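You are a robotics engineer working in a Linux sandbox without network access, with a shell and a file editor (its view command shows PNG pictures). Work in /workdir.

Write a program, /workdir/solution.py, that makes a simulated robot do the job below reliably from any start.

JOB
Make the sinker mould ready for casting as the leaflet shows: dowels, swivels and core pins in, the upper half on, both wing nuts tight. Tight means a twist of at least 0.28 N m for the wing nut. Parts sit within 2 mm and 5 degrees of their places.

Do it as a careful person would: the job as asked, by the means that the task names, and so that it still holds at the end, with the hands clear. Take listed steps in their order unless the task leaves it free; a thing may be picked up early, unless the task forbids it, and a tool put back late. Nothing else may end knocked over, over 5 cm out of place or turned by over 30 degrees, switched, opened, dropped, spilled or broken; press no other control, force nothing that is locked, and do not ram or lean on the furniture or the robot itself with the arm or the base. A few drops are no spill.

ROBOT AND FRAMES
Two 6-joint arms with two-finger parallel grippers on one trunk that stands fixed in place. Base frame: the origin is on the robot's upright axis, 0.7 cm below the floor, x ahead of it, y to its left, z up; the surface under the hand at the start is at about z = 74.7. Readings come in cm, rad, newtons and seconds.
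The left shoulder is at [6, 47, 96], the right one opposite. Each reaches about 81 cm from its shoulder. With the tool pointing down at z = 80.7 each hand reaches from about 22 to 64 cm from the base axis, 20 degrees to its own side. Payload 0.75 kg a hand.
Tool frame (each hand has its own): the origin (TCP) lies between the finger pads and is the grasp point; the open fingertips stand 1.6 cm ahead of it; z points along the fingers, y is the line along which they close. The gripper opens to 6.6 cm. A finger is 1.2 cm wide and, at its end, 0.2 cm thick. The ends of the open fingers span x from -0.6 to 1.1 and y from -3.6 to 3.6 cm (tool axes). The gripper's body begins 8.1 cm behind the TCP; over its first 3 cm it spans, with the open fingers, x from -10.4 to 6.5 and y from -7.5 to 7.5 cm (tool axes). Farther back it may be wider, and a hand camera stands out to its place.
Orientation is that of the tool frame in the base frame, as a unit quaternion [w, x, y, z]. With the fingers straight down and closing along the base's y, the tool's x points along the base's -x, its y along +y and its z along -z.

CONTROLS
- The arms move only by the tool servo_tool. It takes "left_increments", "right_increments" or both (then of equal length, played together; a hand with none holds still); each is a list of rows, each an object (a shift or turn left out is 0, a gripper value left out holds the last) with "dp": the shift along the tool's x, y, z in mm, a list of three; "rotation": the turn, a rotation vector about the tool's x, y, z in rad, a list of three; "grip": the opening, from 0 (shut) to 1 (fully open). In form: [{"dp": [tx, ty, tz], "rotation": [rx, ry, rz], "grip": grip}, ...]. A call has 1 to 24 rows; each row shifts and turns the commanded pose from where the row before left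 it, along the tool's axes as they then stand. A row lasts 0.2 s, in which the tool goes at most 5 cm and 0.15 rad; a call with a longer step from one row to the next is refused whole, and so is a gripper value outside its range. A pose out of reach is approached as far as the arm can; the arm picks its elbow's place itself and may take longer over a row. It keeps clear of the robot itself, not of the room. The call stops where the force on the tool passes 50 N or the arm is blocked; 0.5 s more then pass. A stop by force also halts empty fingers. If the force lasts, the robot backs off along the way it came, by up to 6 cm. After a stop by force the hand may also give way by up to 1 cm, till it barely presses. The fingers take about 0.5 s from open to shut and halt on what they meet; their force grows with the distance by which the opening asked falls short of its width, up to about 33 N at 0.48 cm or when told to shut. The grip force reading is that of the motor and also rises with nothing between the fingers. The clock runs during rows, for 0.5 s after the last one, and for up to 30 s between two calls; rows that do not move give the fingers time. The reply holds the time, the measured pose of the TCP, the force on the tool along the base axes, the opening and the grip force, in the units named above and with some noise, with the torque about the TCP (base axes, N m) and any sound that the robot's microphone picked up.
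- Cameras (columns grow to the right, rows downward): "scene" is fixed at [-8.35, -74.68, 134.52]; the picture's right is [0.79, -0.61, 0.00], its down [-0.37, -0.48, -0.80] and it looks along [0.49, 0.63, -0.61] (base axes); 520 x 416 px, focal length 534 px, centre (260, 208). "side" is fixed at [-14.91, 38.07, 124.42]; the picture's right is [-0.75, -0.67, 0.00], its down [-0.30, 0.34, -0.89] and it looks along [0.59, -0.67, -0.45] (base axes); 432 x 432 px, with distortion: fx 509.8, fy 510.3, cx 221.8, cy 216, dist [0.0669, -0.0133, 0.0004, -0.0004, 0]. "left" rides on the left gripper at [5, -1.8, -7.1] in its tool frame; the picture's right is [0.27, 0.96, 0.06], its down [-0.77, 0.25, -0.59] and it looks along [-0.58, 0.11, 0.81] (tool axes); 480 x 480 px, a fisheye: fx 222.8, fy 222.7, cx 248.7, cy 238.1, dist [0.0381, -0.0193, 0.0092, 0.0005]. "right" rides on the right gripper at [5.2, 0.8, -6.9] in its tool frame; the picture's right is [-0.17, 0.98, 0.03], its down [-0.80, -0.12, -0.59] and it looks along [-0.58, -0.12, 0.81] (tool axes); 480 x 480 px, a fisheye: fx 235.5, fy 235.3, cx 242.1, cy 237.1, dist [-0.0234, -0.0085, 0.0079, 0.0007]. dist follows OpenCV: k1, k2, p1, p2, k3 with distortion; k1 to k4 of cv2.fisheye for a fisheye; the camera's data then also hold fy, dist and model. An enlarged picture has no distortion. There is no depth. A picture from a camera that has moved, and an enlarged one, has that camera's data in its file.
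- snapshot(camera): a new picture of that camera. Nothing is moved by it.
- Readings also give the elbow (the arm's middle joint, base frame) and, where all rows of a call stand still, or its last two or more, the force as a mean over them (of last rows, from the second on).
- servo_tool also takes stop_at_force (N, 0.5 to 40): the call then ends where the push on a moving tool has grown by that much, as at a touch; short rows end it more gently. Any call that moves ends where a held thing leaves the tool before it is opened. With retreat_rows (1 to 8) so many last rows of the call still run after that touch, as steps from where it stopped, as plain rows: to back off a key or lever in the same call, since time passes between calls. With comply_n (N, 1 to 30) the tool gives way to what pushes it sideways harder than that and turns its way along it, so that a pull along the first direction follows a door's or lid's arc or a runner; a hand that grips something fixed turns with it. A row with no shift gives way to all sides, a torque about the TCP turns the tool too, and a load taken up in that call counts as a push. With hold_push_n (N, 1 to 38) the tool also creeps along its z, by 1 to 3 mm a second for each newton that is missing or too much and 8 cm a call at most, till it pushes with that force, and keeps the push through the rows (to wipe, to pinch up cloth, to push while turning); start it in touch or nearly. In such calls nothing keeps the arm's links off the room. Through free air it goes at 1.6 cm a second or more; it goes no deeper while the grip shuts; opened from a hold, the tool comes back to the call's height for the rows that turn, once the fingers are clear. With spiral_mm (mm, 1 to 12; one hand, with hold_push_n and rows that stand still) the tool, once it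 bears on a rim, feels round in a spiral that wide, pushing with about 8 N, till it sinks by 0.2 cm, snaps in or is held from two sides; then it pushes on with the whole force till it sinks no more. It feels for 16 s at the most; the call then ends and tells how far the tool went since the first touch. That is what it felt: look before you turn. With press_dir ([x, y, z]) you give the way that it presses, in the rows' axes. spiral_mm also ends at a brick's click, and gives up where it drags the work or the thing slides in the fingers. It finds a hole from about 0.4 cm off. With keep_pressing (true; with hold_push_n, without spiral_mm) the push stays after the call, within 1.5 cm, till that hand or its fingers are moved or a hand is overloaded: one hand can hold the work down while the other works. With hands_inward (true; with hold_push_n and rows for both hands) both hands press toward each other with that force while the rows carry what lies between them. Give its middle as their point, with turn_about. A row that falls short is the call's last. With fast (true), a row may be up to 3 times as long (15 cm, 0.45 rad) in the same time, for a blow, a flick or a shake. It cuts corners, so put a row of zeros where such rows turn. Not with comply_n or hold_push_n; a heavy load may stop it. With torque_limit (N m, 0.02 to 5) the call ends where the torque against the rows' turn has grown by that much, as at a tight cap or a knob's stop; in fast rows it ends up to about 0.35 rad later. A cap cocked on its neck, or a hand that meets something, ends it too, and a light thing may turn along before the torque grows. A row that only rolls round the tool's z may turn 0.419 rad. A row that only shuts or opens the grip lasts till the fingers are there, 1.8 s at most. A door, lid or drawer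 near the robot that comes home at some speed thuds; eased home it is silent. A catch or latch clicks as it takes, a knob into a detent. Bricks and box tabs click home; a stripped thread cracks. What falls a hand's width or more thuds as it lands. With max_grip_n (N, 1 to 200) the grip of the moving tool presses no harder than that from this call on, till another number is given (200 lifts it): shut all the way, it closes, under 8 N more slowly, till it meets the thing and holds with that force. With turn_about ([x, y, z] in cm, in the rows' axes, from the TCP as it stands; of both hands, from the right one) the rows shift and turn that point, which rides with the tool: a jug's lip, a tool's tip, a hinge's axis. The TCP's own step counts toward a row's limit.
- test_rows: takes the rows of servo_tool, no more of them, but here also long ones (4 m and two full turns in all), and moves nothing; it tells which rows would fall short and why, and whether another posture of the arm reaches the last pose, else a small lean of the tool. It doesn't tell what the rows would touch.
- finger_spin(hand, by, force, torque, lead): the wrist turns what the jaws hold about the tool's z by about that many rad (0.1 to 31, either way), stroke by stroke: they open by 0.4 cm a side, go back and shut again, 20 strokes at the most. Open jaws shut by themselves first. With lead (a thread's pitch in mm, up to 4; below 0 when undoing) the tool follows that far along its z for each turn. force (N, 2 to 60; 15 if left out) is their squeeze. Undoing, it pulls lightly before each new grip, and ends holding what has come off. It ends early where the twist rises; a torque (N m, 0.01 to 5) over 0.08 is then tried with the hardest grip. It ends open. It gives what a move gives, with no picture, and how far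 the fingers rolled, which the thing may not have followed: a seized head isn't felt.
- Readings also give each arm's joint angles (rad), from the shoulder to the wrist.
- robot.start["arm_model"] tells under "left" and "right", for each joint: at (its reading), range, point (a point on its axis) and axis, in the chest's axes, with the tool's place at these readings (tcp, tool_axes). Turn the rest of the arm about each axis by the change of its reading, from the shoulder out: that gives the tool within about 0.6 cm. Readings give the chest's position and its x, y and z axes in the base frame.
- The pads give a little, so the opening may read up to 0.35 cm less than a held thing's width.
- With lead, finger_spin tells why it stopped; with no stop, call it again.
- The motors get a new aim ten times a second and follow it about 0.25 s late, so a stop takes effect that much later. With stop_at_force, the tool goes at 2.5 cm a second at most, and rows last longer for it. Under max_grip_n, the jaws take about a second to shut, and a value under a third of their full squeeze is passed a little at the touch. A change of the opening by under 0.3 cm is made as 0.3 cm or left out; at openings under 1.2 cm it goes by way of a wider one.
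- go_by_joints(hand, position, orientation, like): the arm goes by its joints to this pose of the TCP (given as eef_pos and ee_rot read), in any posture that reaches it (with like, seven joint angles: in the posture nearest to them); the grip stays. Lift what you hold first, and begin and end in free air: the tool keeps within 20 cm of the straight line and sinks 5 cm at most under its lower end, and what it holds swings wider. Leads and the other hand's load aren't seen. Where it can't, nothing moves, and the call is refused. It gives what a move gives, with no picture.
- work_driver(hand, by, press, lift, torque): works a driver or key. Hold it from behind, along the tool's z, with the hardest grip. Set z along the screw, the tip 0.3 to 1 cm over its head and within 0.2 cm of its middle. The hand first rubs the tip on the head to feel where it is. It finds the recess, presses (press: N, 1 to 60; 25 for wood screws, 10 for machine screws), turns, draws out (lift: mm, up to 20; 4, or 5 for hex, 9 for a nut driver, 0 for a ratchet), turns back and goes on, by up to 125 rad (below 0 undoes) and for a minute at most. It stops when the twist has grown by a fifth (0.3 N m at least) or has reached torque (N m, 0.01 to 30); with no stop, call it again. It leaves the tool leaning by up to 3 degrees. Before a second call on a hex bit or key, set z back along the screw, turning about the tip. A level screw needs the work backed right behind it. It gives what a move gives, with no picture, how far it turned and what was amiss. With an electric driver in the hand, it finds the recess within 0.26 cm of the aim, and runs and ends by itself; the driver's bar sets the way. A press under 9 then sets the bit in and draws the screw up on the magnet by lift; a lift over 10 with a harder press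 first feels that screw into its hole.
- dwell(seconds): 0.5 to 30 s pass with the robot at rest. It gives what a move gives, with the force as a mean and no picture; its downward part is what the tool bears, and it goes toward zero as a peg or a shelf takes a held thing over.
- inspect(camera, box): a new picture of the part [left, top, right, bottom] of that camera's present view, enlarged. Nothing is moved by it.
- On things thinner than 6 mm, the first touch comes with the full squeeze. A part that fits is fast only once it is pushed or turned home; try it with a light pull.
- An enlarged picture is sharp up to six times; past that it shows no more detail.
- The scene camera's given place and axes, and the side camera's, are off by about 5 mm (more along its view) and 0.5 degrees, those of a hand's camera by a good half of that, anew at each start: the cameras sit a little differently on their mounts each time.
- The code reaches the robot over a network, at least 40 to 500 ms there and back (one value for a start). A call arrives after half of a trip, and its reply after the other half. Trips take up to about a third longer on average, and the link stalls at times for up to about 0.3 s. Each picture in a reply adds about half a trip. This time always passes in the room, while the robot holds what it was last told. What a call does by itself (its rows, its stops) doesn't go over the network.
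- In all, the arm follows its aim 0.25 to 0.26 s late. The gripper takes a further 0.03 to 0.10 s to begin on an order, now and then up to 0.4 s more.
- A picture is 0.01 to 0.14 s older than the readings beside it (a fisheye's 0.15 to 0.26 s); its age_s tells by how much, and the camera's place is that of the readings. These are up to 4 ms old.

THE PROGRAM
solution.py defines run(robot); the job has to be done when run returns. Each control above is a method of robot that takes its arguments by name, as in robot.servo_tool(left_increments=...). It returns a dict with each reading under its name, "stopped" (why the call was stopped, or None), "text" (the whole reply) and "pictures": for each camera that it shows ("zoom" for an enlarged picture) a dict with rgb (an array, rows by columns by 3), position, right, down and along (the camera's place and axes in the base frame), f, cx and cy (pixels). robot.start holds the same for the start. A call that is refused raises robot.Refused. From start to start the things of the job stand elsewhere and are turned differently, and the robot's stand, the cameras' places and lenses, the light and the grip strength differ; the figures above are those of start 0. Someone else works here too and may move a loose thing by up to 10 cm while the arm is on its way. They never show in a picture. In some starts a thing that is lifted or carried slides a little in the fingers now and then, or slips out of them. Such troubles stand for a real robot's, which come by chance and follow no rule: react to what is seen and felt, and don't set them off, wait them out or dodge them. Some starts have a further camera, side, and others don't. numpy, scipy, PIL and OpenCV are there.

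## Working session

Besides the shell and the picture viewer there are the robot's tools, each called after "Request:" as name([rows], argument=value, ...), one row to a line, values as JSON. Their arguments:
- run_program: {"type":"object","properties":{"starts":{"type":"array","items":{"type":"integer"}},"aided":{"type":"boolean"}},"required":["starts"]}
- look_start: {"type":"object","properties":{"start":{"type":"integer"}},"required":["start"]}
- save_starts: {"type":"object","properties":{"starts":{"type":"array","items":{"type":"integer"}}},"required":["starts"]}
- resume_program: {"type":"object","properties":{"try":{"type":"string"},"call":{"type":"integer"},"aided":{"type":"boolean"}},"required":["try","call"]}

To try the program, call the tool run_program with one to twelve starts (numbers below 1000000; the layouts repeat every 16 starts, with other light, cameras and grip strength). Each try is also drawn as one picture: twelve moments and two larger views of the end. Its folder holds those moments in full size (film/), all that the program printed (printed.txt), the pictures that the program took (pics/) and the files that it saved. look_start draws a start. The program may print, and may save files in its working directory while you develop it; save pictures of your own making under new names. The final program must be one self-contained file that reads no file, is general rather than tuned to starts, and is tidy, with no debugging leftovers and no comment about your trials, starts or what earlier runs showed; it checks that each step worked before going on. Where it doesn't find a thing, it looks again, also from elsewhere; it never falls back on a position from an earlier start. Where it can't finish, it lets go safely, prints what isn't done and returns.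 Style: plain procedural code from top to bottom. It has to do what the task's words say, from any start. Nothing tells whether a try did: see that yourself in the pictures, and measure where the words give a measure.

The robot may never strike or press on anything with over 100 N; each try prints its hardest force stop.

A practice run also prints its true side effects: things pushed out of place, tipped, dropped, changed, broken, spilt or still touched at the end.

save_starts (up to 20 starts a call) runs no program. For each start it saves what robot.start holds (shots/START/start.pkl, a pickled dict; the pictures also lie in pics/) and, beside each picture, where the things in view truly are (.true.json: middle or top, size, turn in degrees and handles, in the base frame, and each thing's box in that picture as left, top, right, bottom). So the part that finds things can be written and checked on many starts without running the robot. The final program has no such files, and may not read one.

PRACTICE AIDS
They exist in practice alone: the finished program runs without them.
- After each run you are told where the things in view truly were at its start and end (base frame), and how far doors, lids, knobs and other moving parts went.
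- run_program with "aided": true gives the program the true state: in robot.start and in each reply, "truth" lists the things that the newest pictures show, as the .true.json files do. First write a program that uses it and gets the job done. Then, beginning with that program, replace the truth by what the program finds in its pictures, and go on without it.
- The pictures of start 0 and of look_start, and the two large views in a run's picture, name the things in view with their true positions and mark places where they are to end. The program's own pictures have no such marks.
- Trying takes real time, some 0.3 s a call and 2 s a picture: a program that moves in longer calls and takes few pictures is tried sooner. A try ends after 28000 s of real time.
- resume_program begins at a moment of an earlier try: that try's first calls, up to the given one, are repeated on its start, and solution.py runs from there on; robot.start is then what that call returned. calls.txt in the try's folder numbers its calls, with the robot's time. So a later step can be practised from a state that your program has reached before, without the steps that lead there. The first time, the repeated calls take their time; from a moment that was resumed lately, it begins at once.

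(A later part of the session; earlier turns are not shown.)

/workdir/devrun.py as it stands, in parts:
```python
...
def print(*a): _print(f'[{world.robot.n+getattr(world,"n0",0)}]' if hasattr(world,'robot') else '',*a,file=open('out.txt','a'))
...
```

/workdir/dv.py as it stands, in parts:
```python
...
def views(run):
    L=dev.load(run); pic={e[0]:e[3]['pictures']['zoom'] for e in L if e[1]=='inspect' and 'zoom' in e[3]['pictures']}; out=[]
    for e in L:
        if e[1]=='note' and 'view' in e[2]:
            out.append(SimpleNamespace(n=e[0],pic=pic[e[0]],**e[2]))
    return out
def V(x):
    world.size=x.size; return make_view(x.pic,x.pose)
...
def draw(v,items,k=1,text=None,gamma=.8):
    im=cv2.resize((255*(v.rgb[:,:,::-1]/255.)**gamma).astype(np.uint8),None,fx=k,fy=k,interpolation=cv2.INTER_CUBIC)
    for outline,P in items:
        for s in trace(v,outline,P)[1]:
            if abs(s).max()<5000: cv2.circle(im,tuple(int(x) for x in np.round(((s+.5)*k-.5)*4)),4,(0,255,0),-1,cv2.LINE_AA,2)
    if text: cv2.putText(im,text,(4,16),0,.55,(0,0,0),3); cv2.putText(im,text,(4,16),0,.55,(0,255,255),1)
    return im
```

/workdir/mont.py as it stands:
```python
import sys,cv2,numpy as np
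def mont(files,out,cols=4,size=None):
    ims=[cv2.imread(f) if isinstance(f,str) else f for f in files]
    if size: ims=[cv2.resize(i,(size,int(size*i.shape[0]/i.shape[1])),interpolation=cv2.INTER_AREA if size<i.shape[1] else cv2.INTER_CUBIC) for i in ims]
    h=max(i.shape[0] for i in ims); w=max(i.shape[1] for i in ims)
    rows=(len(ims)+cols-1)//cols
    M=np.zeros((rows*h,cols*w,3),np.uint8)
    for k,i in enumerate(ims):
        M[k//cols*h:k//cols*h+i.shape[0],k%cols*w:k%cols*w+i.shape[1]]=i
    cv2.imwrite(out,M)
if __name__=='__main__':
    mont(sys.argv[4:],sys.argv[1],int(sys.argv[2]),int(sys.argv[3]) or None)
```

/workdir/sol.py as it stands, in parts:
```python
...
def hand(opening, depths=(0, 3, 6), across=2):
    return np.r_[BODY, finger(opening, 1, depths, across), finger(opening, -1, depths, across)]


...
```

Request:
run_program(starts=[0,1,2,3,4,5,6,7])

```text
start 0: the program ran to its end; ended at 185 s after 81 calls; force stops 0; side effects: none; picture: runs/015_start0/film.png
truly, at the start (base frame, cm): upper mould half middle [39.0, 8.0, 75.5], turned 17.0 degrees; black dowel pin middle [32.4, -3.9, 76.1], turned -64.0 degrees; black dowel pin middle [45.1, -43.2, 76.1], turned -10.0 degrees; brass swivel middle [32.4, -8.0, 75.1], turned 121.0 degrees; brass swivel middle [39.0, 2.5, 75.1], turned -68.0 degrees; brass swivel middle [44.6, -25.8, 75.1], turned 66.0 degrees; red core pin middle [40.9, -30.7, 75.3], turned -97.0 degrees; red core pin middle [33.3, -47.1, 75.3], turned 170.0 degrees; wing nut middle [33.0, -12.7, 75.6], turned 6.0 degrees; wing nut middle [36.2, -41.1, 75.6], turned 156.0 degrees; dowel block middle [47.8, -33.5, 75.3], turned -137.0 degrees; red hook tin middle [36.9, -66.7, 75.5],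 turned -58.0 degrees; leaflet middle [68.4, -22.9, 87.9], turned -88.0 degrees
truly, at the end (base frame, cm): upper mould half middle [39.0, 8.0, 75.5], turned 17.0 degrees; black dowel pin middle [32.4, -3.9, 76.1], turned -64.0 degrees; black dowel pin middle [45.1, -43.2, 76.1], turned -10.0 degrees; brass swivel middle [32.4, -8.0, 75.1], turned 121.0 degrees; brass swivel middle [39.0, 2.5, 75.1], turned -68.0 degrees; brass swivel middle [44.6, -25.8, 75.1], turned 66.0 degrees; red core pin middle [40.9, -30.7, 75.3], turned -97.0 degrees; red core pin middle [33.3, -47.1, 75.3], turned 170.0 degrees; wing nut middle [33.0, -12.7, 75.6], turned 6.0 degrees; wing nut middle [36.2, -41.1, 75.6], turned 156.0 degrees; silver thumb nut middle [42.3, 46.3, 75.6], turned -74.0 degrees; silver thumb nut middle [48.7, 45.4, 75.6], turned -74.0 degrees; dowel block middle [47.8, -33.5, 75.3], turned -137.0 degrees; red hook tin middle [36.9, -66.7, 75.5], turned -58.0 degrees; washer rest middle [51.9, 60.5, 75.3], turned -93.0 degrees; blue jig pack middle [48.3, -68.7, 75.5], turned -37.0 degrees

start 1: the program ran to its end; ended at 206 s after 83 calls; force stops 0; side effects: none; picture: runs/015_start1/film.png
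truly, at the start (base frame, cm): upper mould half middle [46.9, 29.6, 75.5], turned -49.0 degrees; black dowel pin middle [37.5, -16.1, 76.0], turned -177.0 degrees; black dowel pin middle [29.5, 25.8, 76.0], turned -149.0 degrees; brass swivel middle [32.1, 15.1, 75.0], turned -137.0 degrees; brass swivel middle [34.5, 8.6, 75.0], turned 48.0 degrees; brass swivel middle [52.8, 9.9, 75.0], turned -31.0 degrees; red core pin middle [32.1, -15.1, 75.3], turned 118.0 degrees; red core pin middle [51.7, -22.4, 75.3], turned -15.0 degrees; wing nut middle [42.8, -25.5, 75.6], turned 86.0 degrees; wing nut middle [31.8, -8.7, 75.6], turned -87.0 degrees; dowel block middle [48.2, -13.0, 75.3], turned -70.0 degrees; leaflet middle [67.2, 0.5, 87.8], turned -92.0 degrees; blue jig pack middle [41.8, -42.8, 75.4], turned -36.0 degrees
truly, at the end (base frame, cm): upper mould half middle [46.9, 29.6, 75.5], turned -49.0 degrees; black dowel pin middle [37.5, -16.1, 76.0], turned -177.0 degrees; black dowel pin middle [29.5, 25.8, 76.0], turned -149.0 degrees; brass swivel middle [32.1, 15.1, 75.0], turned -137.0 degrees; brass swivel middle [34.5, 8.6, 75.0], turned 48.0 degrees; brass swivel middle [52.8, 9.9, 75.0], turned -31.0 degrees; red core pin middle [32.1, -15.1, 75.3], turned 118.0 degrees; red core pin middle [51.7, -22.4, 75.3], turned -15.0 degrees; wing nut middle [42.8, -25.5, 75.6], turned 86.0 degrees; wing nut middle [31.8, -8.7, 75.6], turned -87.0 degrees; blue jig pack middle [41.8, -42.8, 75.4], turned -36.0 degrees; red hook tin middle [28.4, -53.6, 75.4], turned -67.0 degrees; silver thumb nut middle [36.9, 64.6, 75.5], turned -116.0 degrees; silver thumb nut middle [43.2, 62.9, 75.5], turned -52.0 degrees; white postal box inner wall middle [44.9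, -64.5, 74.7], turned to -0.0 degrees (shut 90.0, open 0.0); white postal box right front ear middle [32.4, -69.5, 74.7], turned to -0.0 degrees (shut 90.0, open 0.0)
truly, parts that move: white postal box inner wall turns from 90 (shut) to 0 (open) degrees: -0 at the start, -0 to -0 on the way, -0 at the end; white postal box right front ear turns from 90 (shut) to 0 (open) degrees: -0 at the start, -0 to -0 on the way, -0 at the end; white postal box wall top turns from 90 (shut) to 0 (open) degrees: -0 at the start, -0 to -0 on the way, -0 at the end; white postal box front wall turns from 90 (shut) to 0 (open) degrees: -0 at the start, -0 to -0 on the way, -0 at the end

start 2: the program ran to its end; ended at 216 s after 83 calls; force stops 0; side effects: none; picture: runs/015_start2/film.png
truly, at the start (base frame, cm): upper mould half middle [48.6, 26.4, 75.4], turned -140.0 degrees; black dowel pin middle [60.7, 3.3, 76.1], turned 48.0 degrees; black dowel pin middle [34.4, 0.8, 76.1], turned -138.0 degrees; brass swivel middle [34.1, 14.8, 74.9], turned 138.0 degrees; brass swivel middle [36.3, -2.9, 74.9], turned -79.0 degrees; brass swivel middle [32.8, -14.5, 74.9], turned -60.0 degrees; red core pin middle [35.3, -29.4, 75.2], turned 178.0 degrees; red core pin middle [45.3, -14.0, 75.2], turned 77.0 degrees; wing nut middle [42.5, 5.2, 75.5], turned -115.0 degrees; wing nut middle [38.2, 2.2, 75.5], turned 166.0 degrees; dowel block middle [54.6, -18.6, 75.2], turned -125.0 degrees; leaflet middle [77.2, 3.5, 87.7], turned -81.0 degrees
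truly, at the end (base frame, cm): upper mould half middle [48.6, 26.4, 75.4], turned -140.0 degrees; black dowel pin middle [60.7, 3.3, 76.1], turned 48.0 degrees; black dowel pin middle [34.4, 0.8, 76.1], turned -138.0 degrees; brass swivel middle [34.1, 14.8, 74.9], turned 138.0 degrees; brass swivel middle [36.3, -2.9, 74.9], turned -79.0 degrees; brass swivel middle [32.8, -14.5, 74.9], turned -60.0 degrees; red core pin middle [35.3, -29.4, 75.2], turned 178.0 degrees; red core pin middle [45.3, -14.0, 75.2], turned 77.0 degrees; wing nut middle [42.5, 5.2, 75.5], turned -115.0 degrees; wing nut middle [38.2, 2.2, 75.5], turned 166.0 degrees; silver thumb nut middle [39.1, 57.2, 75.4], turned -86.0 degrees; blue jig pack middle [50.4, -50.6, 75.3], turned -37.0 degrees; silver thumb nut middle [46.0, 58.7, 75.4], turned -89.0 degrees; red hook tin middle [45.8, -58.9, 75.3], turned -36.0 degrees; white postal box inner wall middle [50.7, -65.9, 74.6], turned to -0.0 degrees (shut 90.0, open 0.0); white postal box right front ear middle [39.6, -73.4, 74.6], turned to -0.0 degrees (shut 90.0, open 0.0)
truly, parts that move: white postal box inner wall turns from 90 (shut) to 0 (open) degrees: -0 at the start, -0 to -0 on the way, -0 at the end; white postal box right front ear turns from 90 (shut) to 0 (open) degrees: -0 at the start, -0 to -0 on the way, -0 at the end; white postal box wall top turns from 90 (shut) to 0 (open) degrees: -0 at the start, -0 to -0 on the way, -0 at the end; white postal box front wall turns from 90 (shut) to 0 (open) degrees: -0 at the start, -0 to -0 on the way, -0 at the end

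start 3: the program ran to its end; ended at 217 s after 80 calls; force stops 0; side effects: none; picture: runs/015_start3/film.png
truly, at the start (base frame, cm): upper mould half middle [52.2, 28.9, 74.5], turned 14.0 degrees; black dowel pin middle [54.2, -8.2, 75.6], turned -140.0 degrees; black dowel pin middle [44.9, 7.4, 75.1], turned -118.0 degrees; brass swivel middle [46.0, 14.1, 74.0], turned 4.0 degrees; brass swivel middle [37.8, 19.4, 74.0], turned -158.0 degrees; brass swivel middle [59.4, 16.4, 74.0], turned 116.0 degrees; red core pin middle [46.0, -17.4, 74.3], turned 97.0 degrees; red core pin middle [67.1, -31.4, 74.3], turned -178.0 degrees; wing nut middle [40.9, -4.4, 74.6], turned 148.0 degrees; wing nut middle [42.4, -10.8, 74.6], turned 57.0 degrees; dowel block middle [58.9, -17.6, 74.3], turned -92.0 degrees
truly, at the end (base frame, cm): upper mould half middle [52.2, 28.9, 74.5], turned 14.0 degrees; black dowel pin middle [54.2, -8.2, 75.6], turned -140.0 degrees; black dowel pin middle [44.9, 7.4, 75.1], turned -118.0 degrees; brass swivel middle [46.0, 14.1, 74.0], turned 4.0 degrees; brass swivel middle [37.8, 19.4, 74.0], turned -158.0 degrees; brass swivel middle [59.4, 16.4, 74.0], turned 116.0 degrees; red core pin middle [46.0, -17.4, 74.3], turned 97.0 degrees; red core pin middle [67.1, -31.4, 74.3], turned -178.0 degrees; wing nut middle [40.9, -4.4, 74.6], turned 148.0 degrees; wing nut middle [42.4, -10.8, 74.6], turned 57.0 degrees; red hook tin middle [35.1, -54.5, 74.4], turned -110.0 degrees; blue jig pack middle [50.0, -48.6, 74.4], turned -51.0 degrees; white postal box inner wall middle [45.2, -64.5, 73.7], turned to -0.0 degrees (shut 90.0, open 0.0); white postal box right front ear middle [33.0, -69.9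, 73.7], turned to -0.0 degrees (shut 90.0, open 0.0); white postal box wall top middle [44.9, -67.6, 73.7], turned to -0.0 degrees (shut 90.0, open 0.0); white postal box front wall middle [44.5, -70.8, 73.7], turned to -0.0 degrees (shut 90.0, open 0.0)
truly, parts that move: white postal box inner wall turns from 90 (shut) to 0 (open) degrees: -0 at the start, -0 to -0 on the way, -0 at the end; white postal box right front ear turns from 90 (shut) to 0 (open) degrees: -0 at the start, -0 to -0 on the way, -0 at the end; white postal box wall top turns from 90 (shut) to 0 (open) degrees: -0 at the start, -0 to -0 on the way, -0 at the end; white postal box front wall turns from 90 (shut) to 0 (open) degrees: -0 at the start, -0 to -0 on the way, -0 at the end

start 4: the program ran to its end; ended at 189 s after 81 calls; force stops 0; side effects: none; picture: runs/015_start4/film.png
truly, at the start (base frame, cm): upper mould half middle [42.2, 12.6, 75.6], turned 2.0 degrees; black dowel pin middle [28.5, 4.1, 76.2], turned 68.0 degrees; black dowel pin middle [48.0, -12.4, 76.8], turned 20.0 degrees; brass swivel middle [57.3, -9.1, 75.2], turned -16.0 degrees; brass swivel middle [36.8, -25.2, 75.2], turned -114.0 degrees; brass swivel middle [49.1, -31.2, 75.2], turned -14.0 degrees; red core pin middle [31.3, -2.0, 75.4], turned 27.0 degrees; red core pin middle [37.1, -15.6, 75.4], turned 164.0 degrees; wing nut middle [42.9, 0.3, 75.7], turned -80.0 degrees; wing nut middle [43.9, -8.9, 75.7], turned 122.0 degrees; dowel block middle [54.3, -25.6, 75.4], turned -30.0 degrees
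truly, at the end (base frame, cm): upper mould half middle [42.2, 12.6, 75.6], turned 2.0 degrees; black dowel pin middle [28.5, 4.1, 76.2], turned 68.0 degrees; black dowel pin middle [48.0, -12.4, 76.8], turned 20.0 degrees; brass swivel middle [57.3, -9.1, 75.2], turned -16.0 degrees; brass swivel middle [36.8, -25.2, 75.2], turned -114.0 degrees; brass swivel middle [49.1, -31.2, 75.2], turned -14.0 degrees; red core pin middle [31.3, -2.0, 75.4], turned 27.0 degrees; red core pin middle [37.1, -15.6, 75.4], turned 164.0 degrees; wing nut middle [42.9, 0.3, 75.7], turned -80.0 degrees; wing nut middle [43.9, -8.9, 75.7], turned 122.0 degrees; silver thumb nut middle [42.2, 48.4, 75.7], turned -49.0 degrees; silver thumb nut middle [47.3, 50.5, 75.7], turned -123.0 degrees; red hook tin middle [40.6, -59.8, 75.6], turned -140.0 degrees; blue jig pack middle [50.4, -58.1, 75.6], turned -57.0 degrees; washer rest middle [53.9, 61.9, 75.4], turned -140.0 degrees; dowel block middle [54.3, -25.6, 75.4], turned -30.0 degrees
truly, parts that move: white postal box inner wall turns from 90 (shut) to 0 (open) degrees: -0 at the start, -0 to -0 on the way, -0 at the end; white postal box wall top turns from 90 (shut) to 0 (open) degrees: -0 at the start, -0 to -0 on the way, -0 at the end; white postal box right front ear turns from 90 (shut) to 0 (open) degrees: -0 at the start, -0 to -0 on the way, -0 at the end

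start 5: the program ran to its end; ended at 196 s after 82 calls; force stops 0; side effects: none; picture: runs/015_start5/film.png
truly, at the start (base frame, cm): upper mould half middle [43.0, 20.7, 75.5], turned 6.0 degrees; black dowel pin middle [38.8, -2.2, 76.1], turned 74.0 degrees; black dowel pin middle [45.6, -11.8, 76.1], turned 77.0 degrees; brass swivel middle [57.2, 6.7, 75.1], turned 128.0 degrees; brass swivel middle [29.7, 13.6, 75.1], turned 80.0 degrees; brass swivel middle [27.3, -0.2, 75.1], turned -55.0 degrees; red core pin middle [36.5, -31.1, 75.3], turned -159.0 degrees; red core pin middle [35.7, -11.1, 75.3], turned 135.0 degrees; wing nut middle [31.2, 3.8, 75.6], turned -134.0 degrees; wing nut middle [52.2, 13.8, 75.6], turned 131.0 degrees; dowel block middle [52.5, -17.9, 75.3], turned -76.0 degrees
truly, at the end (base frame, cm): upper mould half middle [43.0, 20.7, 75.5], turned 6.0 degrees; black dowel pin middle [38.8, -2.2, 76.1], turned 74.0 degrees; black dowel pin middle [45.6, -11.8, 76.1], turned 77.0 degrees; brass swivel middle [57.2, 6.7, 75.1], turned 128.0 degrees; brass swivel middle [29.7, 13.6, 75.1], turned 80.0 degrees; brass swivel middle [27.3, -0.2, 75.1], turned -55.0 degrees; red core pin middle [36.5, -31.1, 75.3], turned -159.0 degrees; red core pin middle [35.7, -11.1, 75.3], turned 135.0 degrees; wing nut middle [31.2, 3.8, 75.6], turned -134.0 degrees; wing nut middle [52.2, 13.8, 75.6], turned 131.0 degrees; silver thumb nut middle [38.6, 59.6, 75.6], turned -67.0 degrees; red hook tin middle [41.5, -59.3, 75.6], turned -93.0 degrees; silver thumb nut middle [46.0, 58.6, 75.6], turned -131.0 degrees; blue jig pack middle [57.5, -50.1, 75.5], turned 59.0 degrees; white postal box inner wall middle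 [49.1, -65.6, 74.8], turned to -0.0 degrees (shut 90.0, open 0.0); white postal box wall top middle [49.3, -68.7, 74.8], turned to -0.0 degrees (shut 90.0, open 0.0)
truly, parts that move: white postal box inner wall turns from 90 (shut) to 0 (open) degrees: -0 at the start, -0 to -0 on the way, -0 at the end; white postal box wall top turns from 90 (shut) to 0 (open) degrees: -0 at the start, -0 to -0 on the way, -0 at the end; white postal box right front ear turns from 90 (shut) to 0 (open) degrees: -0 at the start, -0 to -0 on the way, -0 at the end; white postal box front wall turns from 90 (shut) to 0 (open) degrees: -0 at the start, -0 to -0 on the way, -0 at the end

start 6: the program ran to its end; ended at 222 s after 84 calls; force stops 0; side effects: none; picture: runs/015_start6/film.png
truly, at the start (base frame, cm): upper mould half middle [46.8, 10.3, 74.2], turned -11.0 degrees; black dowel pin middle [41.9, -12.9, 74.8], turned -3.0 degrees; black dowel pin middle [60.3, -28.9, 74.8], turned 151.0 degrees; brass swivel middle [58.2, -22.2, 73.7], turned 140.0 degrees; brass swivel middle [28.4, -21.2, 73.7], turned -73.0 degrees; brass swivel middle [61.2, -35.7, 73.7], turned -136.0 degrees; red core pin middle [44.7, -7.7, 74.0], turned -115.0 degrees; red core pin middle [38.0, -19.0, 74.0], turned -131.0 degrees; wing nut middle [31.0, -5.4, 74.3], turned -104.0 degrees; wing nut middle [30.3, -16.6, 74.3], turned 163.0 degrees; dowel block middle [51.5, -31.0, 74.0], turned -53.0 degrees; red hook tin middle [25.1, -57.6, 74.1], turned -57.0 degrees
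truly, at the end (base frame, cm): upper mould half middle [46.8, 10.3, 74.2], turned -11.0 degrees; black dowel pin middle [41.9, -12.9, 74.8], turned -3.0 degrees; black dowel pin middle [60.3, -28.9, 74.8], turned 151.0 degrees; brass swivel middle [58.2, -22.2, 73.7], turned 140.0 degrees; brass swivel middle [28.4, -21.2, 73.7], turned -73.0 degrees; brass swivel middle [61.2, -35.7, 73.7], turned -136.0 degrees; red core pin middle [44.7, -7.7, 74.0], turned -115.0 degrees; red core pin middle [38.0, -19.0, 74.0], turned -131.0 degrees; wing nut middle [31.0, -5.4, 74.3], turned -104.0 degrees; wing nut middle [30.3, -16.6, 74.3], turned 163.0 degrees; red hook tin middle [25.1, -57.6, 74.1], turned -57.0 degrees; blue jig pack middle [34.7, -69.2, 74.1], turned 21.0 degrees; dowel block middle [51.5, -31.0, 74.0], turned -53.0 degrees; silver thumb nut middle [60.3, 45.6, 74.3], turned -154.0 degrees; white postal box right front ear middle [26.3, -81.2, 73.4], turned to -0.0 degrees (shut 90.0, open 0.0)
truly, parts that move: white postal box right front ear turns from 90 (shut) to 0 (open) degrees: -0 at the start, -0 to -0 on the way, -0 at the end; white postal box inner wall turns from 90 (shut) to 0 (open) degrees: 0 at the start, 0 to 0 on the way, 0 at the end

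start 7: the program ran to its end; ended at 215 s after 83 calls; force stops 0; side effects: none; picture: runs/015_start7/film.png
truly, at the start (base frame, cm): upper mould half middle [46.9, 3.9, 74.1], turned 94.0 degrees; black dowel pin middle [31.9, -35.3, 74.7], turned 159.0 degrees; black dowel pin middle [43.3, -26.1, 75.3], turned 73.0 degrees; brass swivel middle [30.0, -24.1, 73.6], turned -149.0 degrees; brass swivel middle [32.6, -3.3, 73.6], turned -69.0 degrees; brass swivel middle [38.5, -52.4, 73.6], turned 16.0 degrees; red core pin middle [35.1, -19.4, 73.8], turned 149.0 degrees; red core pin middle [30.6, -61.7, 73.8], turned 139.0 degrees; wing nut middle [40.4, -10.8, 74.2], turned 61.0 degrees; wing nut middle [59.3, -15.5, 74.2], turned 83.0 degrees; dowel block middle [45.3, -43.3, 73.8], turned -147.0 degrees; silver thumb nut middle [55.1, 34.0, 74.0], turned -162.0 degrees; leaflet middle [74.7, -26.7, 86.4], turned -106.0 degrees; silver thumb nut middle [62.8, 31.3, 74.0], turned -79.0 degrees
truly, at the end (base frame, cm): upper mould half middle [46.9, 3.9, 74.1], turned 94.0 degrees; black dowel pin middle [31.9, -35.3, 74.7], turned 159.0 degrees; black dowel pin middle [43.3, -26.1, 75.3], turned 73.0 degrees; brass swivel middle [30.0, -24.1, 73.6], turned -149.0 degrees; brass swivel middle [32.6, -3.3, 73.6], turned -69.0 degrees; brass swivel middle [38.5, -52.4, 73.6], turned 16.0 degrees; red core pin middle [35.1, -19.4, 73.8], turned 149.0 degrees; red core pin middle [30.6, -61.7, 73.8], turned 139.0 degrees; wing nut middle [40.4, -10.8, 74.2], turned 61.0 degrees; wing nut middle [59.3, -15.5, 74.2], turned 83.0 degrees; dowel block middle [45.3, -43.3, 73.8], turned -147.0 degrees; silver thumb nut middle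 [55.1, 34.0, 74.0], turned -162.0 degrees; red hook tin middle [18.6, -70.0, 74.0], turned -118.0 degrees; washer rest middle [64.9, 51.2, 73.8], turned -78.0 degrees; silver thumb nut middle [62.8, 31.3, 74.0], turned -79.0 degrees; blue jig pack middle [31.7, -79.5, 74.0], turned -28.0 degrees
truly, parts that move: white postal box inner wall turns from 90 (shut) to 0 (open) degrees: -0 at the start, -0 to -0 on the way, -0 at the end; white postal box wall top turns from 90 (shut) to 0 (open) degrees: -0 at the start, -0 to -0 on the way, -0 at the end
```

Request:
run_program(starts=[8,9,10,11,12,13,14,15])

```text
start 8: the program ran to its end; ended at 181 s after 80 calls; force stops 0; side effects: none; picture: runs/016_start8/film.png
truly, at the start (base frame, cm): upper mould half middle [57.2, 22.7, 74.1], turned -10.0 degrees; black dowel pin middle [41.2, 2.8, 74.7], turned -54.0 degrees; black dowel pin middle [39.8, -5.0, 74.7], turned -135.0 degrees; brass swivel middle [61.2, 4.2, 73.7], turned 158.0 degrees; brass swivel middle [39.4, 10.8, 73.7], turned 14.0 degrees; brass swivel middle [39.8, -8.1, 73.7], turned 73.0 degrees; red core pin middle [31.5, -20.1, 73.9], turned 144.0 degrees; red core pin middle [44.0, -23.0, 73.9], turned -157.0 degrees; wing nut middle [48.6, -14.8, 74.2], turned 76.0 degrees; wing nut middle [42.9, -15.9, 74.2], turned 55.0 degrees; dowel block middle [54.1, -18.5, 74.8], turned -94.0 degrees; red hook tin middle [31.7, -52.7, 74.1], turned -96.0 degrees
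truly, at the end (base frame, cm): upper mould half middle [57.2, 22.7, 74.1], turned -10.0 degrees; black dowel pin middle [41.2, 2.8, 74.7], turned -54.0 degrees; black dowel pin middle [39.8, -5.0, 74.7], turned -135.0 degrees; brass swivel middle [61.2, 4.2, 73.7], turned 158.0 degrees; brass swivel middle [39.4, 10.8, 73.7], turned 14.0 degrees; brass swivel middle [39.8, -8.1, 73.7], turned 73.0 degrees; red core pin middle [31.5, -20.1, 73.9], turned 144.0 degrees; red core pin middle [44.0, -23.0, 73.9], turned -157.0 degrees; wing nut middle [48.6, -14.8, 74.2], turned 76.0 degrees; wing nut middle [42.9, -15.9, 74.2], turned 55.0 degrees; red hook tin middle [31.7, -52.7, 74.1], turned -96.0 degrees; silver thumb nut middle [50.9, 59.4, 74.2], turned -84.0 degrees; blue jig pack middle [54.0, -54.3, 74.1], turned 21.0 degrees; white postal box right front ear middle [40.4, -66.5, 73.4], turned to -0.0 degrees (shut 90.0, open 0.0); silver thumb nut middle [56.1, 56.6, 74.2], turned -143.0 degrees; white postal box inner wall middle [53.7, -66.3, 73.4], turned to -0.0 degrees (shut 90.0, open 0.0)
truly, parts that move: white postal box right front ear turns from 90 (shut) to 0 (open) degrees: -0 at the start, -0 to -0 on the way, -0 at the end; white postal box inner wall turns from 90 (shut) to 0 (open) degrees: -0 at the start, -0 to -0 on the way, -0 at the end; white postal box wall top turns from 90 (shut) to 0 (open) degrees: -0 at the start, -0 to -0 on the way, -0 at the end; white postal box right side turns from 90 (shut) to 0 (open) degrees: -0 at the start, -0 to -0 on the way, -0 at the end

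start 9: the program ran to its end; ended at 203 s after 83 calls; force stops 0; side effects: none; picture: runs/016_start9/film.png
truly, at the start (base frame, cm): upper mould half middle [25.4, 33.2, 74.1], turned -58.0 degrees; black dowel pin middle [32.2, -9.0, 74.7], turned 55.0 degrees; black dowel pin middle [49.3, 17.4, 74.7], turned -126.0 degrees; brass swivel middle [51.2, 6.3, 73.6], turned 85.0 degrees; brass swivel middle [36.2, -16.1, 73.6], turned -139.0 degrees; brass swivel middle [36.7, -23.7, 73.6], turned 42.0 degrees; red core pin middle [25.4, 5.9, 73.9], turned -146.0 degrees; red core pin middle [29.2, -18.2, 73.9], turned -84.0 degrees; wing nut middle [23.8, -5.8, 74.2], turned -93.0 degrees; wing nut middle [55.5, -17.1, 74.2], turned 171.0 degrees; leaflet middle [65.8, 17.1, 86.5], turned -79.0 degrees; dowel block middle [47.7, -9.1, 73.9], turned -133.0 degrees
truly, at the end (base frame, cm): upper mould half middle [25.4, 33.2, 74.1], turned -58.0 degrees; black dowel pin middle [32.2, -9.0, 74.7], turned 55.0 degrees; black dowel pin middle [49.3, 17.4, 74.7], turned -126.0 degrees; brass swivel middle [51.2, 6.3, 73.6], turned 85.0 degrees; brass swivel middle [36.2, -16.1, 73.6], turned -139.0 degrees; brass swivel middle [36.7, -23.7, 73.6], turned 42.0 degrees; red core pin middle [25.4, 5.9, 73.9], turned -146.0 degrees; red core pin middle [29.2, -18.2, 73.9], turned -84.0 degrees; wing nut middle [23.8, -5.8, 74.2], turned -93.0 degrees; wing nut middle [55.5, -17.1, 74.2], turned 171.0 degrees; red hook tin middle [42.4, -48.9, 74.0], turned -106.0 degrees; silver thumb nut middle [24.0, 65.2, 74.2], turned -43.0 degrees; blue jig pack middle [55.8, -44.8, 74.1], turned 61.0 degrees; white postal box right front ear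 middle [48.0, -64.4, 73.4], turned to -0.0 degrees (shut 90.0, open 0.0); silver thumb nut middle [19.6, 65.3, 74.2], turned -102.0 degrees; white postal box right side middle [44.7, -74.7, 73.4], turned to 0.0 degrees (shut 90.0, open 0.0)
truly, parts that move: white postal box right front ear turns from 90 (shut) to 0 (open) degrees: -0 at the start, -0 to -0 on the way, -0 at the end; white postal box right side turns from 90 (shut) to 0 (open) degrees: 0 at the start, 0 to 0 on the way, 0 at the end; white postal box inner wall turns from 90 (shut) to 0 (open) degrees: 0 at the start, 0 to 0 on the way, 0 at the end; white postal box wall top turns from 90 (shut) to 0 (open) degrees: -0 at the start, -0 to -0 on the way, -0 at the end

start 10: the program ran to its end; ended at 206 s after 81 calls; force stops 0; side effects: none; picture: runs/016_start10/film.png
truly, at the start (base frame, cm): upper mould half middle [48.8, 24.9, 73.9], turned 74.0 degrees; black dowel pin middle [25.8, -15.2, 74.4], turned 16.0 degrees; black dowel pin middle [47.3, 8.7, 75.0], turned 169.0 degrees; brass swivel middle [56.6, 8.4, 73.4], turned 124.0 degrees; brass swivel middle [43.4, 8.3, 73.4], turned -163.0 degrees; brass swivel middle [38.3, 0.6, 73.4], turned -95.0 degrees; red core pin middle [37.4, -25.6, 73.7], turned 156.0 degrees; red core pin middle [30.9, 8.4, 73.7], turned 20.0 degrees; wing nut middle [39.6, -10.0, 74.0], turned 44.0 degrees; wing nut middle [39.3, 14.2, 74.0], turned -21.0 degrees; dowel block middle [49.9, -17.4, 73.7], turned -78.0 degrees; leaflet middle [71.4, -9.5, 86.3], turned -90.0 degrees; red hook tin middle [29.4, -44.5, 73.9], turned -154.0 degrees
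truly, at the end (base frame, cm): upper mould half middle [48.8, 24.9, 73.9], turned 74.0 degrees; black dowel pin middle [25.8, -15.2, 74.4], turned 16.0 degrees; black dowel pin middle [47.3, 8.7, 75.0], turned 169.0 degrees; brass swivel middle [56.6, 8.4, 73.4], turned 124.0 degrees; brass swivel middle [43.4, 8.3, 73.4], turned -163.0 degrees; brass swivel middle [38.3, 0.6, 73.4], turned -95.0 degrees; red core pin middle [37.4, -25.6, 73.7], turned 156.0 degrees; red core pin middle [30.9, 8.4, 73.7], turned 20.0 degrees; wing nut middle [39.6, -10.0, 74.0], turned 44.0 degrees; wing nut middle [39.3, 14.2, 74.0], turned -21.0 degrees; red hook tin middle [29.4, -44.5, 73.9], turned -154.0 degrees; blue jig pack middle [37.9, -57.2, 73.9], turned 8.0 degrees; white postal box inner wall middle [36.4, -64.0, 73.2], turned to -0.0 degrees (shut 90.0, open 0.0); white postal box wall top middle [36.0, -67.1, 73.2], turned to -0.0 degrees (shut 90.0, open 0.0); silver thumb nut middle [53.2, 58.6, 74.0], turned -97.0 degrees; white postal box front wall middle [35.5, -70.3, 73.2], turned to -0.0 degrees (shut 90.0, open 0.0)
truly, parts that move: white postal box inner wall turns from 90 (shut) to 0 (open) degrees: -0 at the start, -0 to -0 on the way, -0 at the end; white postal box wall top turns from 90 (shut) to 0 (open) degrees: -0 at the start, -0 to -0 on the way, -0 at the end; white postal box front wall turns from 90 (shut) to 0 (open) degrees: -0 at the start, -0 to -0 on the way, -0 at the end; white postal box right front ear turns from 90 (shut) to 0 (open) degrees: -0 at the start, -0 to -0 on the way, -0 at the end

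start 11: the program ran to its end; ended at 203 s after 80 calls; force stops 0; side effects: none; picture: runs/016_start11/film.png
truly, at the start (base frame, cm): upper mould half middle [39.0, 36.6, 74.9], turned 149.0 degrees; black dowel pin middle [34.3, 16.3, 76.1], turned -10.0 degrees; black dowel pin middle [33.0, -0.2, 75.5], turned -73.0 degrees; brass swivel middle [26.0, -2.7, 74.4], turned -12.0 degrees; brass swivel middle [39.1, -4.1, 74.4], turned 127.0 degrees; brass swivel middle [24.9, 34.7, 74.4], turned 135.0 degrees; red core pin middle [47.9, -18.7, 74.7], turned 167.0 degrees; red core pin middle [38.4, -22.5, 74.7], turned 121.0 degrees; wing nut middle [30.0, 23.6, 75.0], turned 137.0 degrees; wing nut middle [46.0, 11.5, 75.0], turned 82.0 degrees; dowel block middle [47.2, -3.3, 74.7], turned -56.0 degrees; leaflet middle [64.1, 8.1, 87.2], turned -77.0 degrees
truly, at the end (base frame, cm): upper mould half middle [39.0, 36.6, 74.9], turned 149.0 degrees; black dowel pin middle [34.3, 16.3, 76.1], turned -10.0 degrees; black dowel pin middle [33.0, -0.2, 75.5], turned -73.0 degrees; brass swivel middle [26.0, -2.7, 74.4], turned -12.0 degrees; brass swivel middle [39.1, -4.1, 74.4], turned 127.0 degrees; brass swivel middle [24.9, 34.7, 74.4], turned 135.0 degrees; red core pin middle [47.9, -18.7, 74.7], turned 167.0 degrees; red core pin middle [38.4, -22.5, 74.7], turned 121.0 degrees; wing nut middle [30.0, 23.6, 75.0], turned 137.0 degrees; wing nut middle [46.0, 11.5, 75.0], turned 82.0 degrees; red hook tin middle [35.8, -35.2, 74.7], turned -50.0 degrees; blue jig pack middle [46.9, -44.7, 74.8], turned -17.0 degrees; white postal box inner wall middle [43.0, -58.1, 74.1], turned to -0.0 degrees (shut 90.0, open 0.0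); white postal box wall top middle [44.4, -60.9, 74.1], turned to -0.0 degrees (shut 90.0, open 0.0); white postal box front wall middle [45.8, -63.8, 74.1], turned to -0.0 degrees (shut 90.0, open 0.0); white postal box right front ear middle [35.6, -69.2, 74.1], turned to -0.0 degrees (shut 90.0, open 0.0)
truly, parts that move: white postal box inner wall turns from 90 (shut) to 0 (open) degrees: -0 at the start, -0 to -0 on the way, -0 at the end; white postal box wall top turns from 90 (shut) to 0 (open) degrees: -0 at the start, -0 to -0 on the way, -0 at the end; white postal box front wall turns from 90 (shut) to 0 (open) degrees: -0 at the start, -0 to -0 on the way, -0 at the end; white postal box right front ear turns from 90 (shut) to 0 (open) degrees: -0 at the start, -0 to -0 on the way, -0 at the end

start 12: the program ran to its end; ended at 193 s after 82 calls; force stops 0; side effects: none; picture: runs/016_start12/film.png
truly, at the start (base frame, cm): upper mould half middle [50.4, 19.2, 74.2], turned -13.0 degrees; black dowel pin middle [51.3, -32.6, 74.8], turned 49.0 degrees; black dowel pin middle [30.8, -10.8, 74.8], turned 111.0 degrees; brass swivel middle [59.7, -12.7, 73.8], turned -158.0 degrees; brass swivel middle [60.6, -18.8, 73.8], turned -73.0 degrees; brass swivel middle [59.1, -7.0, 73.8], turned -17.0 degrees; red core pin middle [45.3, -18.2, 74.0], turned -17.0 degrees; red core pin middle [33.9, -30.4, 74.0], turned 67.0 degrees; wing nut middle [43.6, 12.6, 74.3], turned 73.0 degrees; wing nut middle [61.2, 2.0, 74.3], turned -91.0 degrees; dowel block middle [53.1, -24.3, 74.0], turned -51.0 degrees; red hook tin middle [28.8, -52.7, 74.2], turned -148.0 degrees
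truly, at the end (base frame, cm):

start 13: the program ran to its end; ended at 221 s after 86 calls; force stops 0; side effects: none; picture: runs/016_start13/film.png
truly, at the start (base frame, cm): upper mould half middle [24.0, 4.9, 74.8], turned 55.0 degrees; black dowel pin middle [31.6, 2.2, 75.4], turned -99.0 degrees; black dowel pin middle [33.8, -11.7, 75.4], turned 43.0 degrees; brass swivel middle [39.5, -16.7, 74.3], turned -137.0 degrees; brass swivel middle [50.9, 0.0, 74.3], turned 169.0 degrees; brass swivel middle [39.9, -24.1, 74.3], turned -103.0 degrees; red core pin middle [32.2, -32.8, 74.6], turned 21.0 degrees; red core pin middle [25.6, -5.9, 74.6], turned -80.0 degrees; wing nut middle [46.0, 7.9, 74.9], turned -133.0 degrees; wing nut middle [35.7, -18.1, 74.9], turned 93.0 degrees; dowel block middle [47.0, -16.2, 74.6], turned -39.0 degrees; leaflet middle [67.9, 7.0, 87.2], turned -88.0 degrees
truly, at the end (base frame, cm): upper mould half middle [24.0, 4.9, 74.8], turned 55.0 degrees; black dowel pin middle [31.6, 2.2, 75.4], turned -99.0 degrees; black dowel pin middle [33.8, -11.7, 75.4], turned 43.0 degrees; brass swivel middle [39.5, -16.7, 74.3], turned -137.0 degrees; brass swivel middle [50.9, 0.0, 74.3], turned 169.0 degrees; brass swivel middle [39.9, -24.1, 74.3], turned -103.0 degrees; red core pin middle [32.2, -32.8, 74.6], turned 21.0 degrees; red core pin middle [25.6, -5.9, 74.6], turned -80.0 degrees; wing nut middle [46.0, 7.9, 74.9], turned -133.0 degrees; wing nut middle [35.7, -18.1, 74.9], turned 93.0 degrees; red hook tin middle [35.3, -49.9, 74.8], turned -87.0 degrees; silver thumb nut middle [29.8, 57.0, 74.9], turned -67.0 degrees; blue jig pack middle [48.0, -49.8, 74.7], turned 46.0 degrees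; silver thumb nut middle [23.7, 57.5, 74.9], turned -21.0 degrees; white postal box inner wall middle [49.3, -69.4, 74.1], turned to 0.0 degrees (shut 90.0, open 0.0); washer rest middle [29.9, 74.4, 74.6], turned -80.0 degrees
truly, parts that move: white postal box inner wall turns from 90 (shut) to 0 (open) degrees: 0 at the start, 0 to 0 on the way, 0 at the end; white postal box right front ear turns from 90 (shut) to 0 (open) degrees: -0 at the start, -0 to -0 on the way, -0 at the end; white postal box wall top turns from 90 (shut) to 0 (open) degrees: -0 at the start, -0 to -0 on the way, -0 at the end; white postal box front wall turns from 90 (shut) to 0 (open) degrees: -0 at the start, -0 to -0 on the way, -0 at the end

start 14: the program ran to its end; ended at 205 s after 81 calls; force stops 0; side effects: none; picture: runs/016_start14/film.png
truly, at the start (base frame, cm): upper mould half middle [55.8, 24.7, 74.0], turned -100.0 degrees; black dowel pin middle [38.7, -30.4, 74.6], turned -115.0 degrees; black dowel pin middle [50.8, -14.0, 74.6], turned -165.0 degrees; brass swivel middle [39.2, 8.1, 73.5], turned 98.0 degrees; brass swivel middle [36.8, -16.2, 73.5], turned -76.0 degrees; brass swivel middle [31.8, -2.4, 73.5], turned 165.0 degrees; red core pin middle [44.1, -27.8, 73.8], turned 73.0 degrees; red core pin middle [56.9, 1.7, 73.8], turned -172.0 degrees; wing nut middle [40.1, -2.5, 74.1], turned 138.0 degrees; wing nut middle [44.2, -15.9, 74.1], turned 43.0 degrees; dowel block middle [54.6, -19.4, 73.8], turned 132.0 degrees
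truly, at the end (base frame, cm): upper mould half middle [55.8, 24.7, 74.0], turned -100.0 degrees; black dowel pin middle [38.7, -30.4, 74.6], turned -115.0 degrees; black dowel pin middle [50.8, -14.0, 74.6], turned -165.0 degrees; brass swivel middle [39.2, 8.1, 73.5], turned 98.0 degrees; brass swivel middle [36.8, -16.2, 73.5], turned -76.0 degrees; brass swivel middle [31.8, -2.4, 73.5], turned 165.0 degrees; red core pin middle [44.1, -27.8, 73.8], turned 73.0 degrees; red core pin middle [56.9, 1.7, 73.8], turned -172.0 degrees; wing nut middle [40.1, -2.5, 74.1], turned 138.0 degrees; wing nut middle [44.2, -15.9, 74.1], turned 43.0 degrees; red hook tin middle [34.1, -56.6, 73.8], turned -79.0 degrees; silver thumb nut middle [43.9, 56.0, 74.0], turned -78.0 degrees; blue jig pack middle [47.8, -58.3, 73.9], turned -54.0 degrees; silver thumb nut middle [51.5, 55.2, 74.0], turned -76.0 degrees; white postal box inner wall middle [38.2, -68.4, 73.2], turned to -0.0 degrees (shut 90.0, open 0.0); white postal box wall top middle [38.7, -71.6, 73.2], turned to -0.0 degrees (shut 90.0, open 0.0)
truly, parts that move: white postal box inner wall turns from 90 (shut) to 0 (open) degrees: -0 at the start, -0 to -0 on the way, -0 at the end; white postal box wall top turns from 90 (shut) to 0 (open) degrees: -0 at the start, -0 to -0 on the way, -0 at the end; white postal box front wall turns from 90 (shut) to 0 (open) degrees: -0 at the start, -0 to -0 on the way, -0 at the end; white postal box right front ear turns from 90 (shut) to 0 (open) degrees: -0 at the start, -0 to -0 on the way, -0 at the end

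start 15: the program ran to its end; ended at 220 s after 84 calls; force stops 0; side effects: none; picture: runs/016_start15/film.png
truly, at the start (base frame, cm): upper mould half middle [49.6, 26.1, 75.4], turned -35.0 degrees; black dowel pin middle [29.9, 5.4, 76.0], turned 163.0 degrees; black dowel pin middle [37.1, 5.4, 76.0], turned 0.0 degrees; brass swivel middle [38.5, 16.6, 74.9], turned -128.0 degrees; brass swivel middle [29.0, -7.8, 74.9], turned -156.0 degrees; brass swivel middle [30.4, 22.2, 74.9], turned -66.0 degrees; red core pin middle [45.9, -28.3, 75.2], turned -138.0 degrees; red core pin middle [34.6, -9.3, 75.2], turned 7.0 degrees; wing nut middle [47.9, -2.1, 75.5], turned 60.0 degrees; wing nut middle [53.4, 12.5, 75.5], turned -87.0 degrees; dowel block middle [43.5, -16.2, 75.2], turned -151.0 degrees; red hook tin middle [25.7, -43.1, 75.3], turned -66.0 degrees; blue jig pack middle [37.3, -49.4, 75.4], turned -51.0 degrees; leaflet middle [70.2, 5.0, 87.7], turned -94.0 degrees
truly, at the end (base frame, cm): upper mould half middle [49.6, 26.1, 75.4], turned -35.0 degrees; black dowel pin middle [29.9, 5.4, 76.0], turned 163.0 degrees; black dowel pin middle [37.1, 5.4, 76.0], turned 0.0 degrees; brass swivel middle [38.5, 16.6, 74.9], turned -128.0 degrees; brass swivel middle [29.0, -7.8, 74.9], turned -156.0 degrees; brass swivel middle [30.4, 22.2, 74.9], turned -66.0 degrees; red core pin middle [45.9, -28.3, 75.2], turned -138.0 degrees; red core pin middle [34.6, -9.3, 75.2], turned 7.0 degrees; wing nut middle [47.9, -2.1, 75.5], turned 60.0 degrees; wing nut middle [53.4, 12.5, 75.5], turned -87.0 degrees; blue jig pack middle [37.3, -49.4, 75.4], turned -51.0 degrees; red hook tin middle [25.7, -43.1, 75.3],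 turned -66.0 degrees; white postal box inner wall middle [29.1, -60.9, 74.6], turned to -0.0 degrees (shut 90.0, open 0.0); white postal box wall top middle [28.6, -64.0, 74.6], turned to -0.0 degrees (shut 90.0, open 0.0); silver thumb nut middle [47.3, 63.1, 75.4], turned -60.0 degrees; silver thumb nut middle [52.9, 60.5, 75.4], turned -109.0 degrees
truly, parts that move: white postal box inner wall turns from 90 (shut) to 0 (open) degrees: -0 at the start, -0 to -0 on the way, -0 at the end; white postal box wall top turns from 90 (shut) to 0 (open) degrees: -0 at the start, -0 to -0 on the way, -0 at the end; white postal box front wall turns from 90 (shut) to 0 (open) degrees: -0 at the start, -0 to -0 on the way, -0 at the end; white postal box left front ear turns from 90 (shut) to 0 (open) degrees: -0 at the start, -0 to -0 on the way, -0 at the end
```

```bash
cd /workdir && for i in $(seq 0 15); do d=$(ls -d runs/01[56]_start$i); echo $i $(ls $d | grep ck_) $(grep -A2 size $d/out.txt | cut -c1-70 | tr '\n' ' ') $(tail -1 $d/out.txt); done
cat > t10.py <<'E'
from dv import *
ims=[]
for i in range(16):
    r=glob.glob(f'runs/01[56]_start{i}')[0]; vs=views(r)
    x=[x for x in vs if x.tag=='leaflet']
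    if x: ims.append(draw(V(x[0]),[],text=str(i)))
    print(i,[(x.hand[0],x.pic['rgb'].shape[:2],int(x.pic['f'])) for x in vs if x.tag][:4],len([x for x in vs if x.tag]))
mont(ims[:9],'tmp/a.png',3,600)
E
python3 t10.py
```

```text
0 ck_59_cal.pkl ck_81_sur.pkl [59] size 0.9392350714805016 4.720576868999999 139.9 [59] [ 45.28 -13.159 77.302] [ 0.231 -0.136 -93.585] [-0.094 -0.15 [59] [ 45.97 -12.288 77.308] [ 0.085 0.072 -92.888] [ 0.101 -0.24 [81] real 110 cpu 5
1 ck_61_cal.pkl ck_83_sur.pkl [61] size 0.9796838514034346 4.663183876 159.1 [61] [43.919 7.076 77.118] [ -0.361 -0.05 -89.367] [ 0.11 0.162 [61] [44.471 7.018 77.231] [ -0.026 0.005 -89.613] [ 0.093 -0.057 [83] real 121 cpu 5
2 ck_62_cal.pkl ck_83_sur.pkl [62] size 1.0640944673964974 4.391273096 172.4 [62] [48.872 0.81 77.247] [ -0.208 0.105 -86.366] [-0.356 -0.033 [62] [50.14 0.978 77.366] [ -0.099 0.3 -86.513] [ 0.053 0.147 [83] real 123 cpu 5
3 ck_59_cal.pkl ck_80_sur.pkl [59] size 0.9826334798338406 4.325673396 166.4 [59] [56.981 2.329 76.023] [ -0.427 -0.04 -96.147] [ 0.154 0.119 [59] [55.769 2.403 76.394] [ 0.204 -0.209 -96.107] [-0.169 -0.22 [80] real 123 cpu 5
4 ck_60_cal.pkl ck_81_sur.pkl [60] size 1.0111399300390203 4.506351245 147.4 [60] [49.818 -8.401 77.067] [ -0.154 0.243 -87.862] [-0.043 0.142 [60] [52.381 -8.003 77.564] [ 0.405 0.196 -87.423] [ 0.409 0.08 [81] real 113 cpu 5
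5 ck_61_cal.pkl ck_82_sur.pkl [61] size 0.9513852173985552 4.518821034 156.1 [61] [48.731 1.407 77.165] [ -0.284 0.086 -86.702] [-0.119 -0.052 [61] [48.366 2.399 77.172] [ 0.088 0.02 -85.924] [-0.381 -0.104 [82] real 116 cpu 5
6 ck_62_cal.pkl ck_84_sur.pkl [62] size 1.0325006511735877 4.402257912 176.2 [62] [ 53.243 -10.844 76.37 ] [ 0.076 -0.278 -104.083] [ 0.113 -0 [62] [ 54.155 -11.081 76.519] [ 0.446 -0.077 -104.578] [ 0.042 -0 [84] real 129 cpu 5
7 ck_61_cal.pkl ck_83_sur.pkl [61] size 1.0578602961320949 4.656974248 171.2 [61] [ 48.067 -23.442 76.374] [ 0.311 -0.29 -105.054] [ 0.122 -0 [61] [ 48.832 -23.061 76.634] [ 0.776 -0.394 -104.852] [ 0.067 -0 [83] real 126 cpu 5
8 ck_59_cal.pkl ck_80_sur.pkl [59] size 0.9584881924430116 4.0831513070000005 137.9 [59] [54.055 1.747 76.325] [ -0.542 -0.482 -92.901] [ 0.576 -0.008 - [59] [53.388 0.371 75.916] [ -0.05 -0.201 -94.432] [-0.35 -0.104 - [80] real 112 cpu 5
9 ck_61_cal.pkl ck_83_sur.pkl [61] size 0.9675332297049253 4.089412255 157.4 [61] [39.816 10.974 75.841] [ -0.35 0.041 -75.127] [ 0.263 0.043 [61] [39.864 10.745 75.526] [ -0.186 0.31 -75.382] [ 0.016 0.331 [83] real 122 cpu 5
10 ck_60_cal.pkl ck_81_sur.pkl [60] size 0.9248845216722413 4.093533816000001 161.0 [60] [50.509 2.023 75.703] [ -0.139 -0.232 -98.413] [-0.037 -0.08 [60] [48.976 2.93 75.463] [ 0.077 -0.207 -97.885] [-0.348 -0.345 [81] real 124 cpu 5
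11 ck_59_cal.pkl ck_80_sur.pkl [59] size 1.0470134861213296 4.329179221 156.6 [59] [40.128 15.536 77.002] [ -0.183 -0.217 -80.117] [ 0.099 -0.086 [59] [40.196 15.105 77.029] [ 0.19 -0.288 -80.887] [ 0.019 -0.285 - [80] real 122 cpu 5
12 ck_61_cal.pkl ck_82_sur.pkl [61] size 0.9913312504854814 4.097525176 152.8 [61] [54.152 -3.641 75.864] [ -0.122 -0.142 -99.401] [-0.203 0.248 - [61] [53.127 -2.906 76.154] [ 0.084 0.166 -99.071] [-0.348 -0.12 [82] real 115 cpu 5
13 ck_64_cal.pkl ck_86_sur.pkl [64] size 0.961332936912733 4.134969744 173.9 [64] [40.719 2.776 76.647] [ -0.371 -0.144 -79.058] [ 0.059 0.21 - [64] [40.616 1.346 76.501] [ -0.141 0.467 -80.721] [ 0.281 0.476 - [86] real 133 cpu 5
14 ck_60_cal.pkl ck_81_sur.pkl [60] size 1.078295958733537 4.086258346 158.4 [60] [50.691 -0.724 76.473] [ 0.172 -0.594 -90.396] [-0.018 -0.601 [60] [51.123 -0.659 76.163] [ 0.095 -0.055 -90.58 ] [-0.179 -0.052 - [81] real 121 cpu 5
15 ck_63_cal.pkl ck_84_sur.pkl [63] size 1.0211692612064731 4.084931668 172.8 [63] [44.883 4.454 77.871] [ 0.408 -0.691 -99.943] [ 0.001 -0.8 - [63] [44.697 5.146 77.295] [ 0.366 -0.53 -99.398] [ 0.081 -0.207 [84] real 131 cpu 5
0 [('r', (480, 480), 188), ('l', (480, 480), 301), ('l', (480, 480), 316), ('r', (480, 480), 163)] 9
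1 [('l', (480, 480), 188), ('l', (480, 480), 323), ('l', (480, 480), 325), ('l', (480, 480), 254)] 9
2 [('l', (480, 480), 111), ('l', (480, 480), 282), ('l', (480, 480), 285), ('l', (480, 480), 290)] 9
3 [('l', (480, 480), 263), ('l', (480, 480), 299), ('l', (480, 480), 169), ('l', (480, 480), 299)] 9
4 [('r', (480, 480), 157), ('l', (480, 480), 286), ('l', (480, 480), 309), ('r', (480, 480), 154)] 9
5 [('l', (480, 480), 161), ('l', (480, 480), 341), ('l', (480, 480), 319), ('l', (480, 480), 326)] 9
6 [('r', (480, 480), 157), ('l', (480, 480), 165), ('l', (480, 480), 327), ('r', (480, 480), 155)] 9
7 [('r', (480, 480), 200), ('l', (480, 480), 161), ('r', (480, 480), 302), ('r', (480, 480), 153)] 9
8 [('l', (480, 480), 207), ('l', (480, 480), 320), ('l', (480, 480), 326), ('l', (480, 480), 295)] 9
9 [('l', (480, 480), 285), ('l', (480, 480), 243), ('l', (480, 480), 307), ('l', (480, 480), 279)] 9
10 [('l', (480, 480), 148), ('l', (480, 480), 345), ('l', (480, 480), 349), ('l', (480, 480), 305)] 9
11 [('l', (480, 480), 190), ('l', (480, 480), 332), ('l', (480, 480), 305), ('l', (480, 480), 261)] 9
12 [('r', (480, 480), 147), ('l', (480, 480), 273), ('l', (480, 480), 302), ('l', (480, 480), 111)] 9
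13 [('l', (480, 480), 291), ('l', (480, 480), 163), ('l', (480, 480), 311), ('l', (480, 480), 281)] 9
14 [('r', (480, 480), 149), ('l', (480, 480), 288), ('l', (480, 480), 322), ('l', (480, 480), 286)] 9
15 [('l', (480, 480), 149), ('l', (480, 480), 158), ('l', (480, 480), 159), ('l', (480, 480), 292)] 9
```

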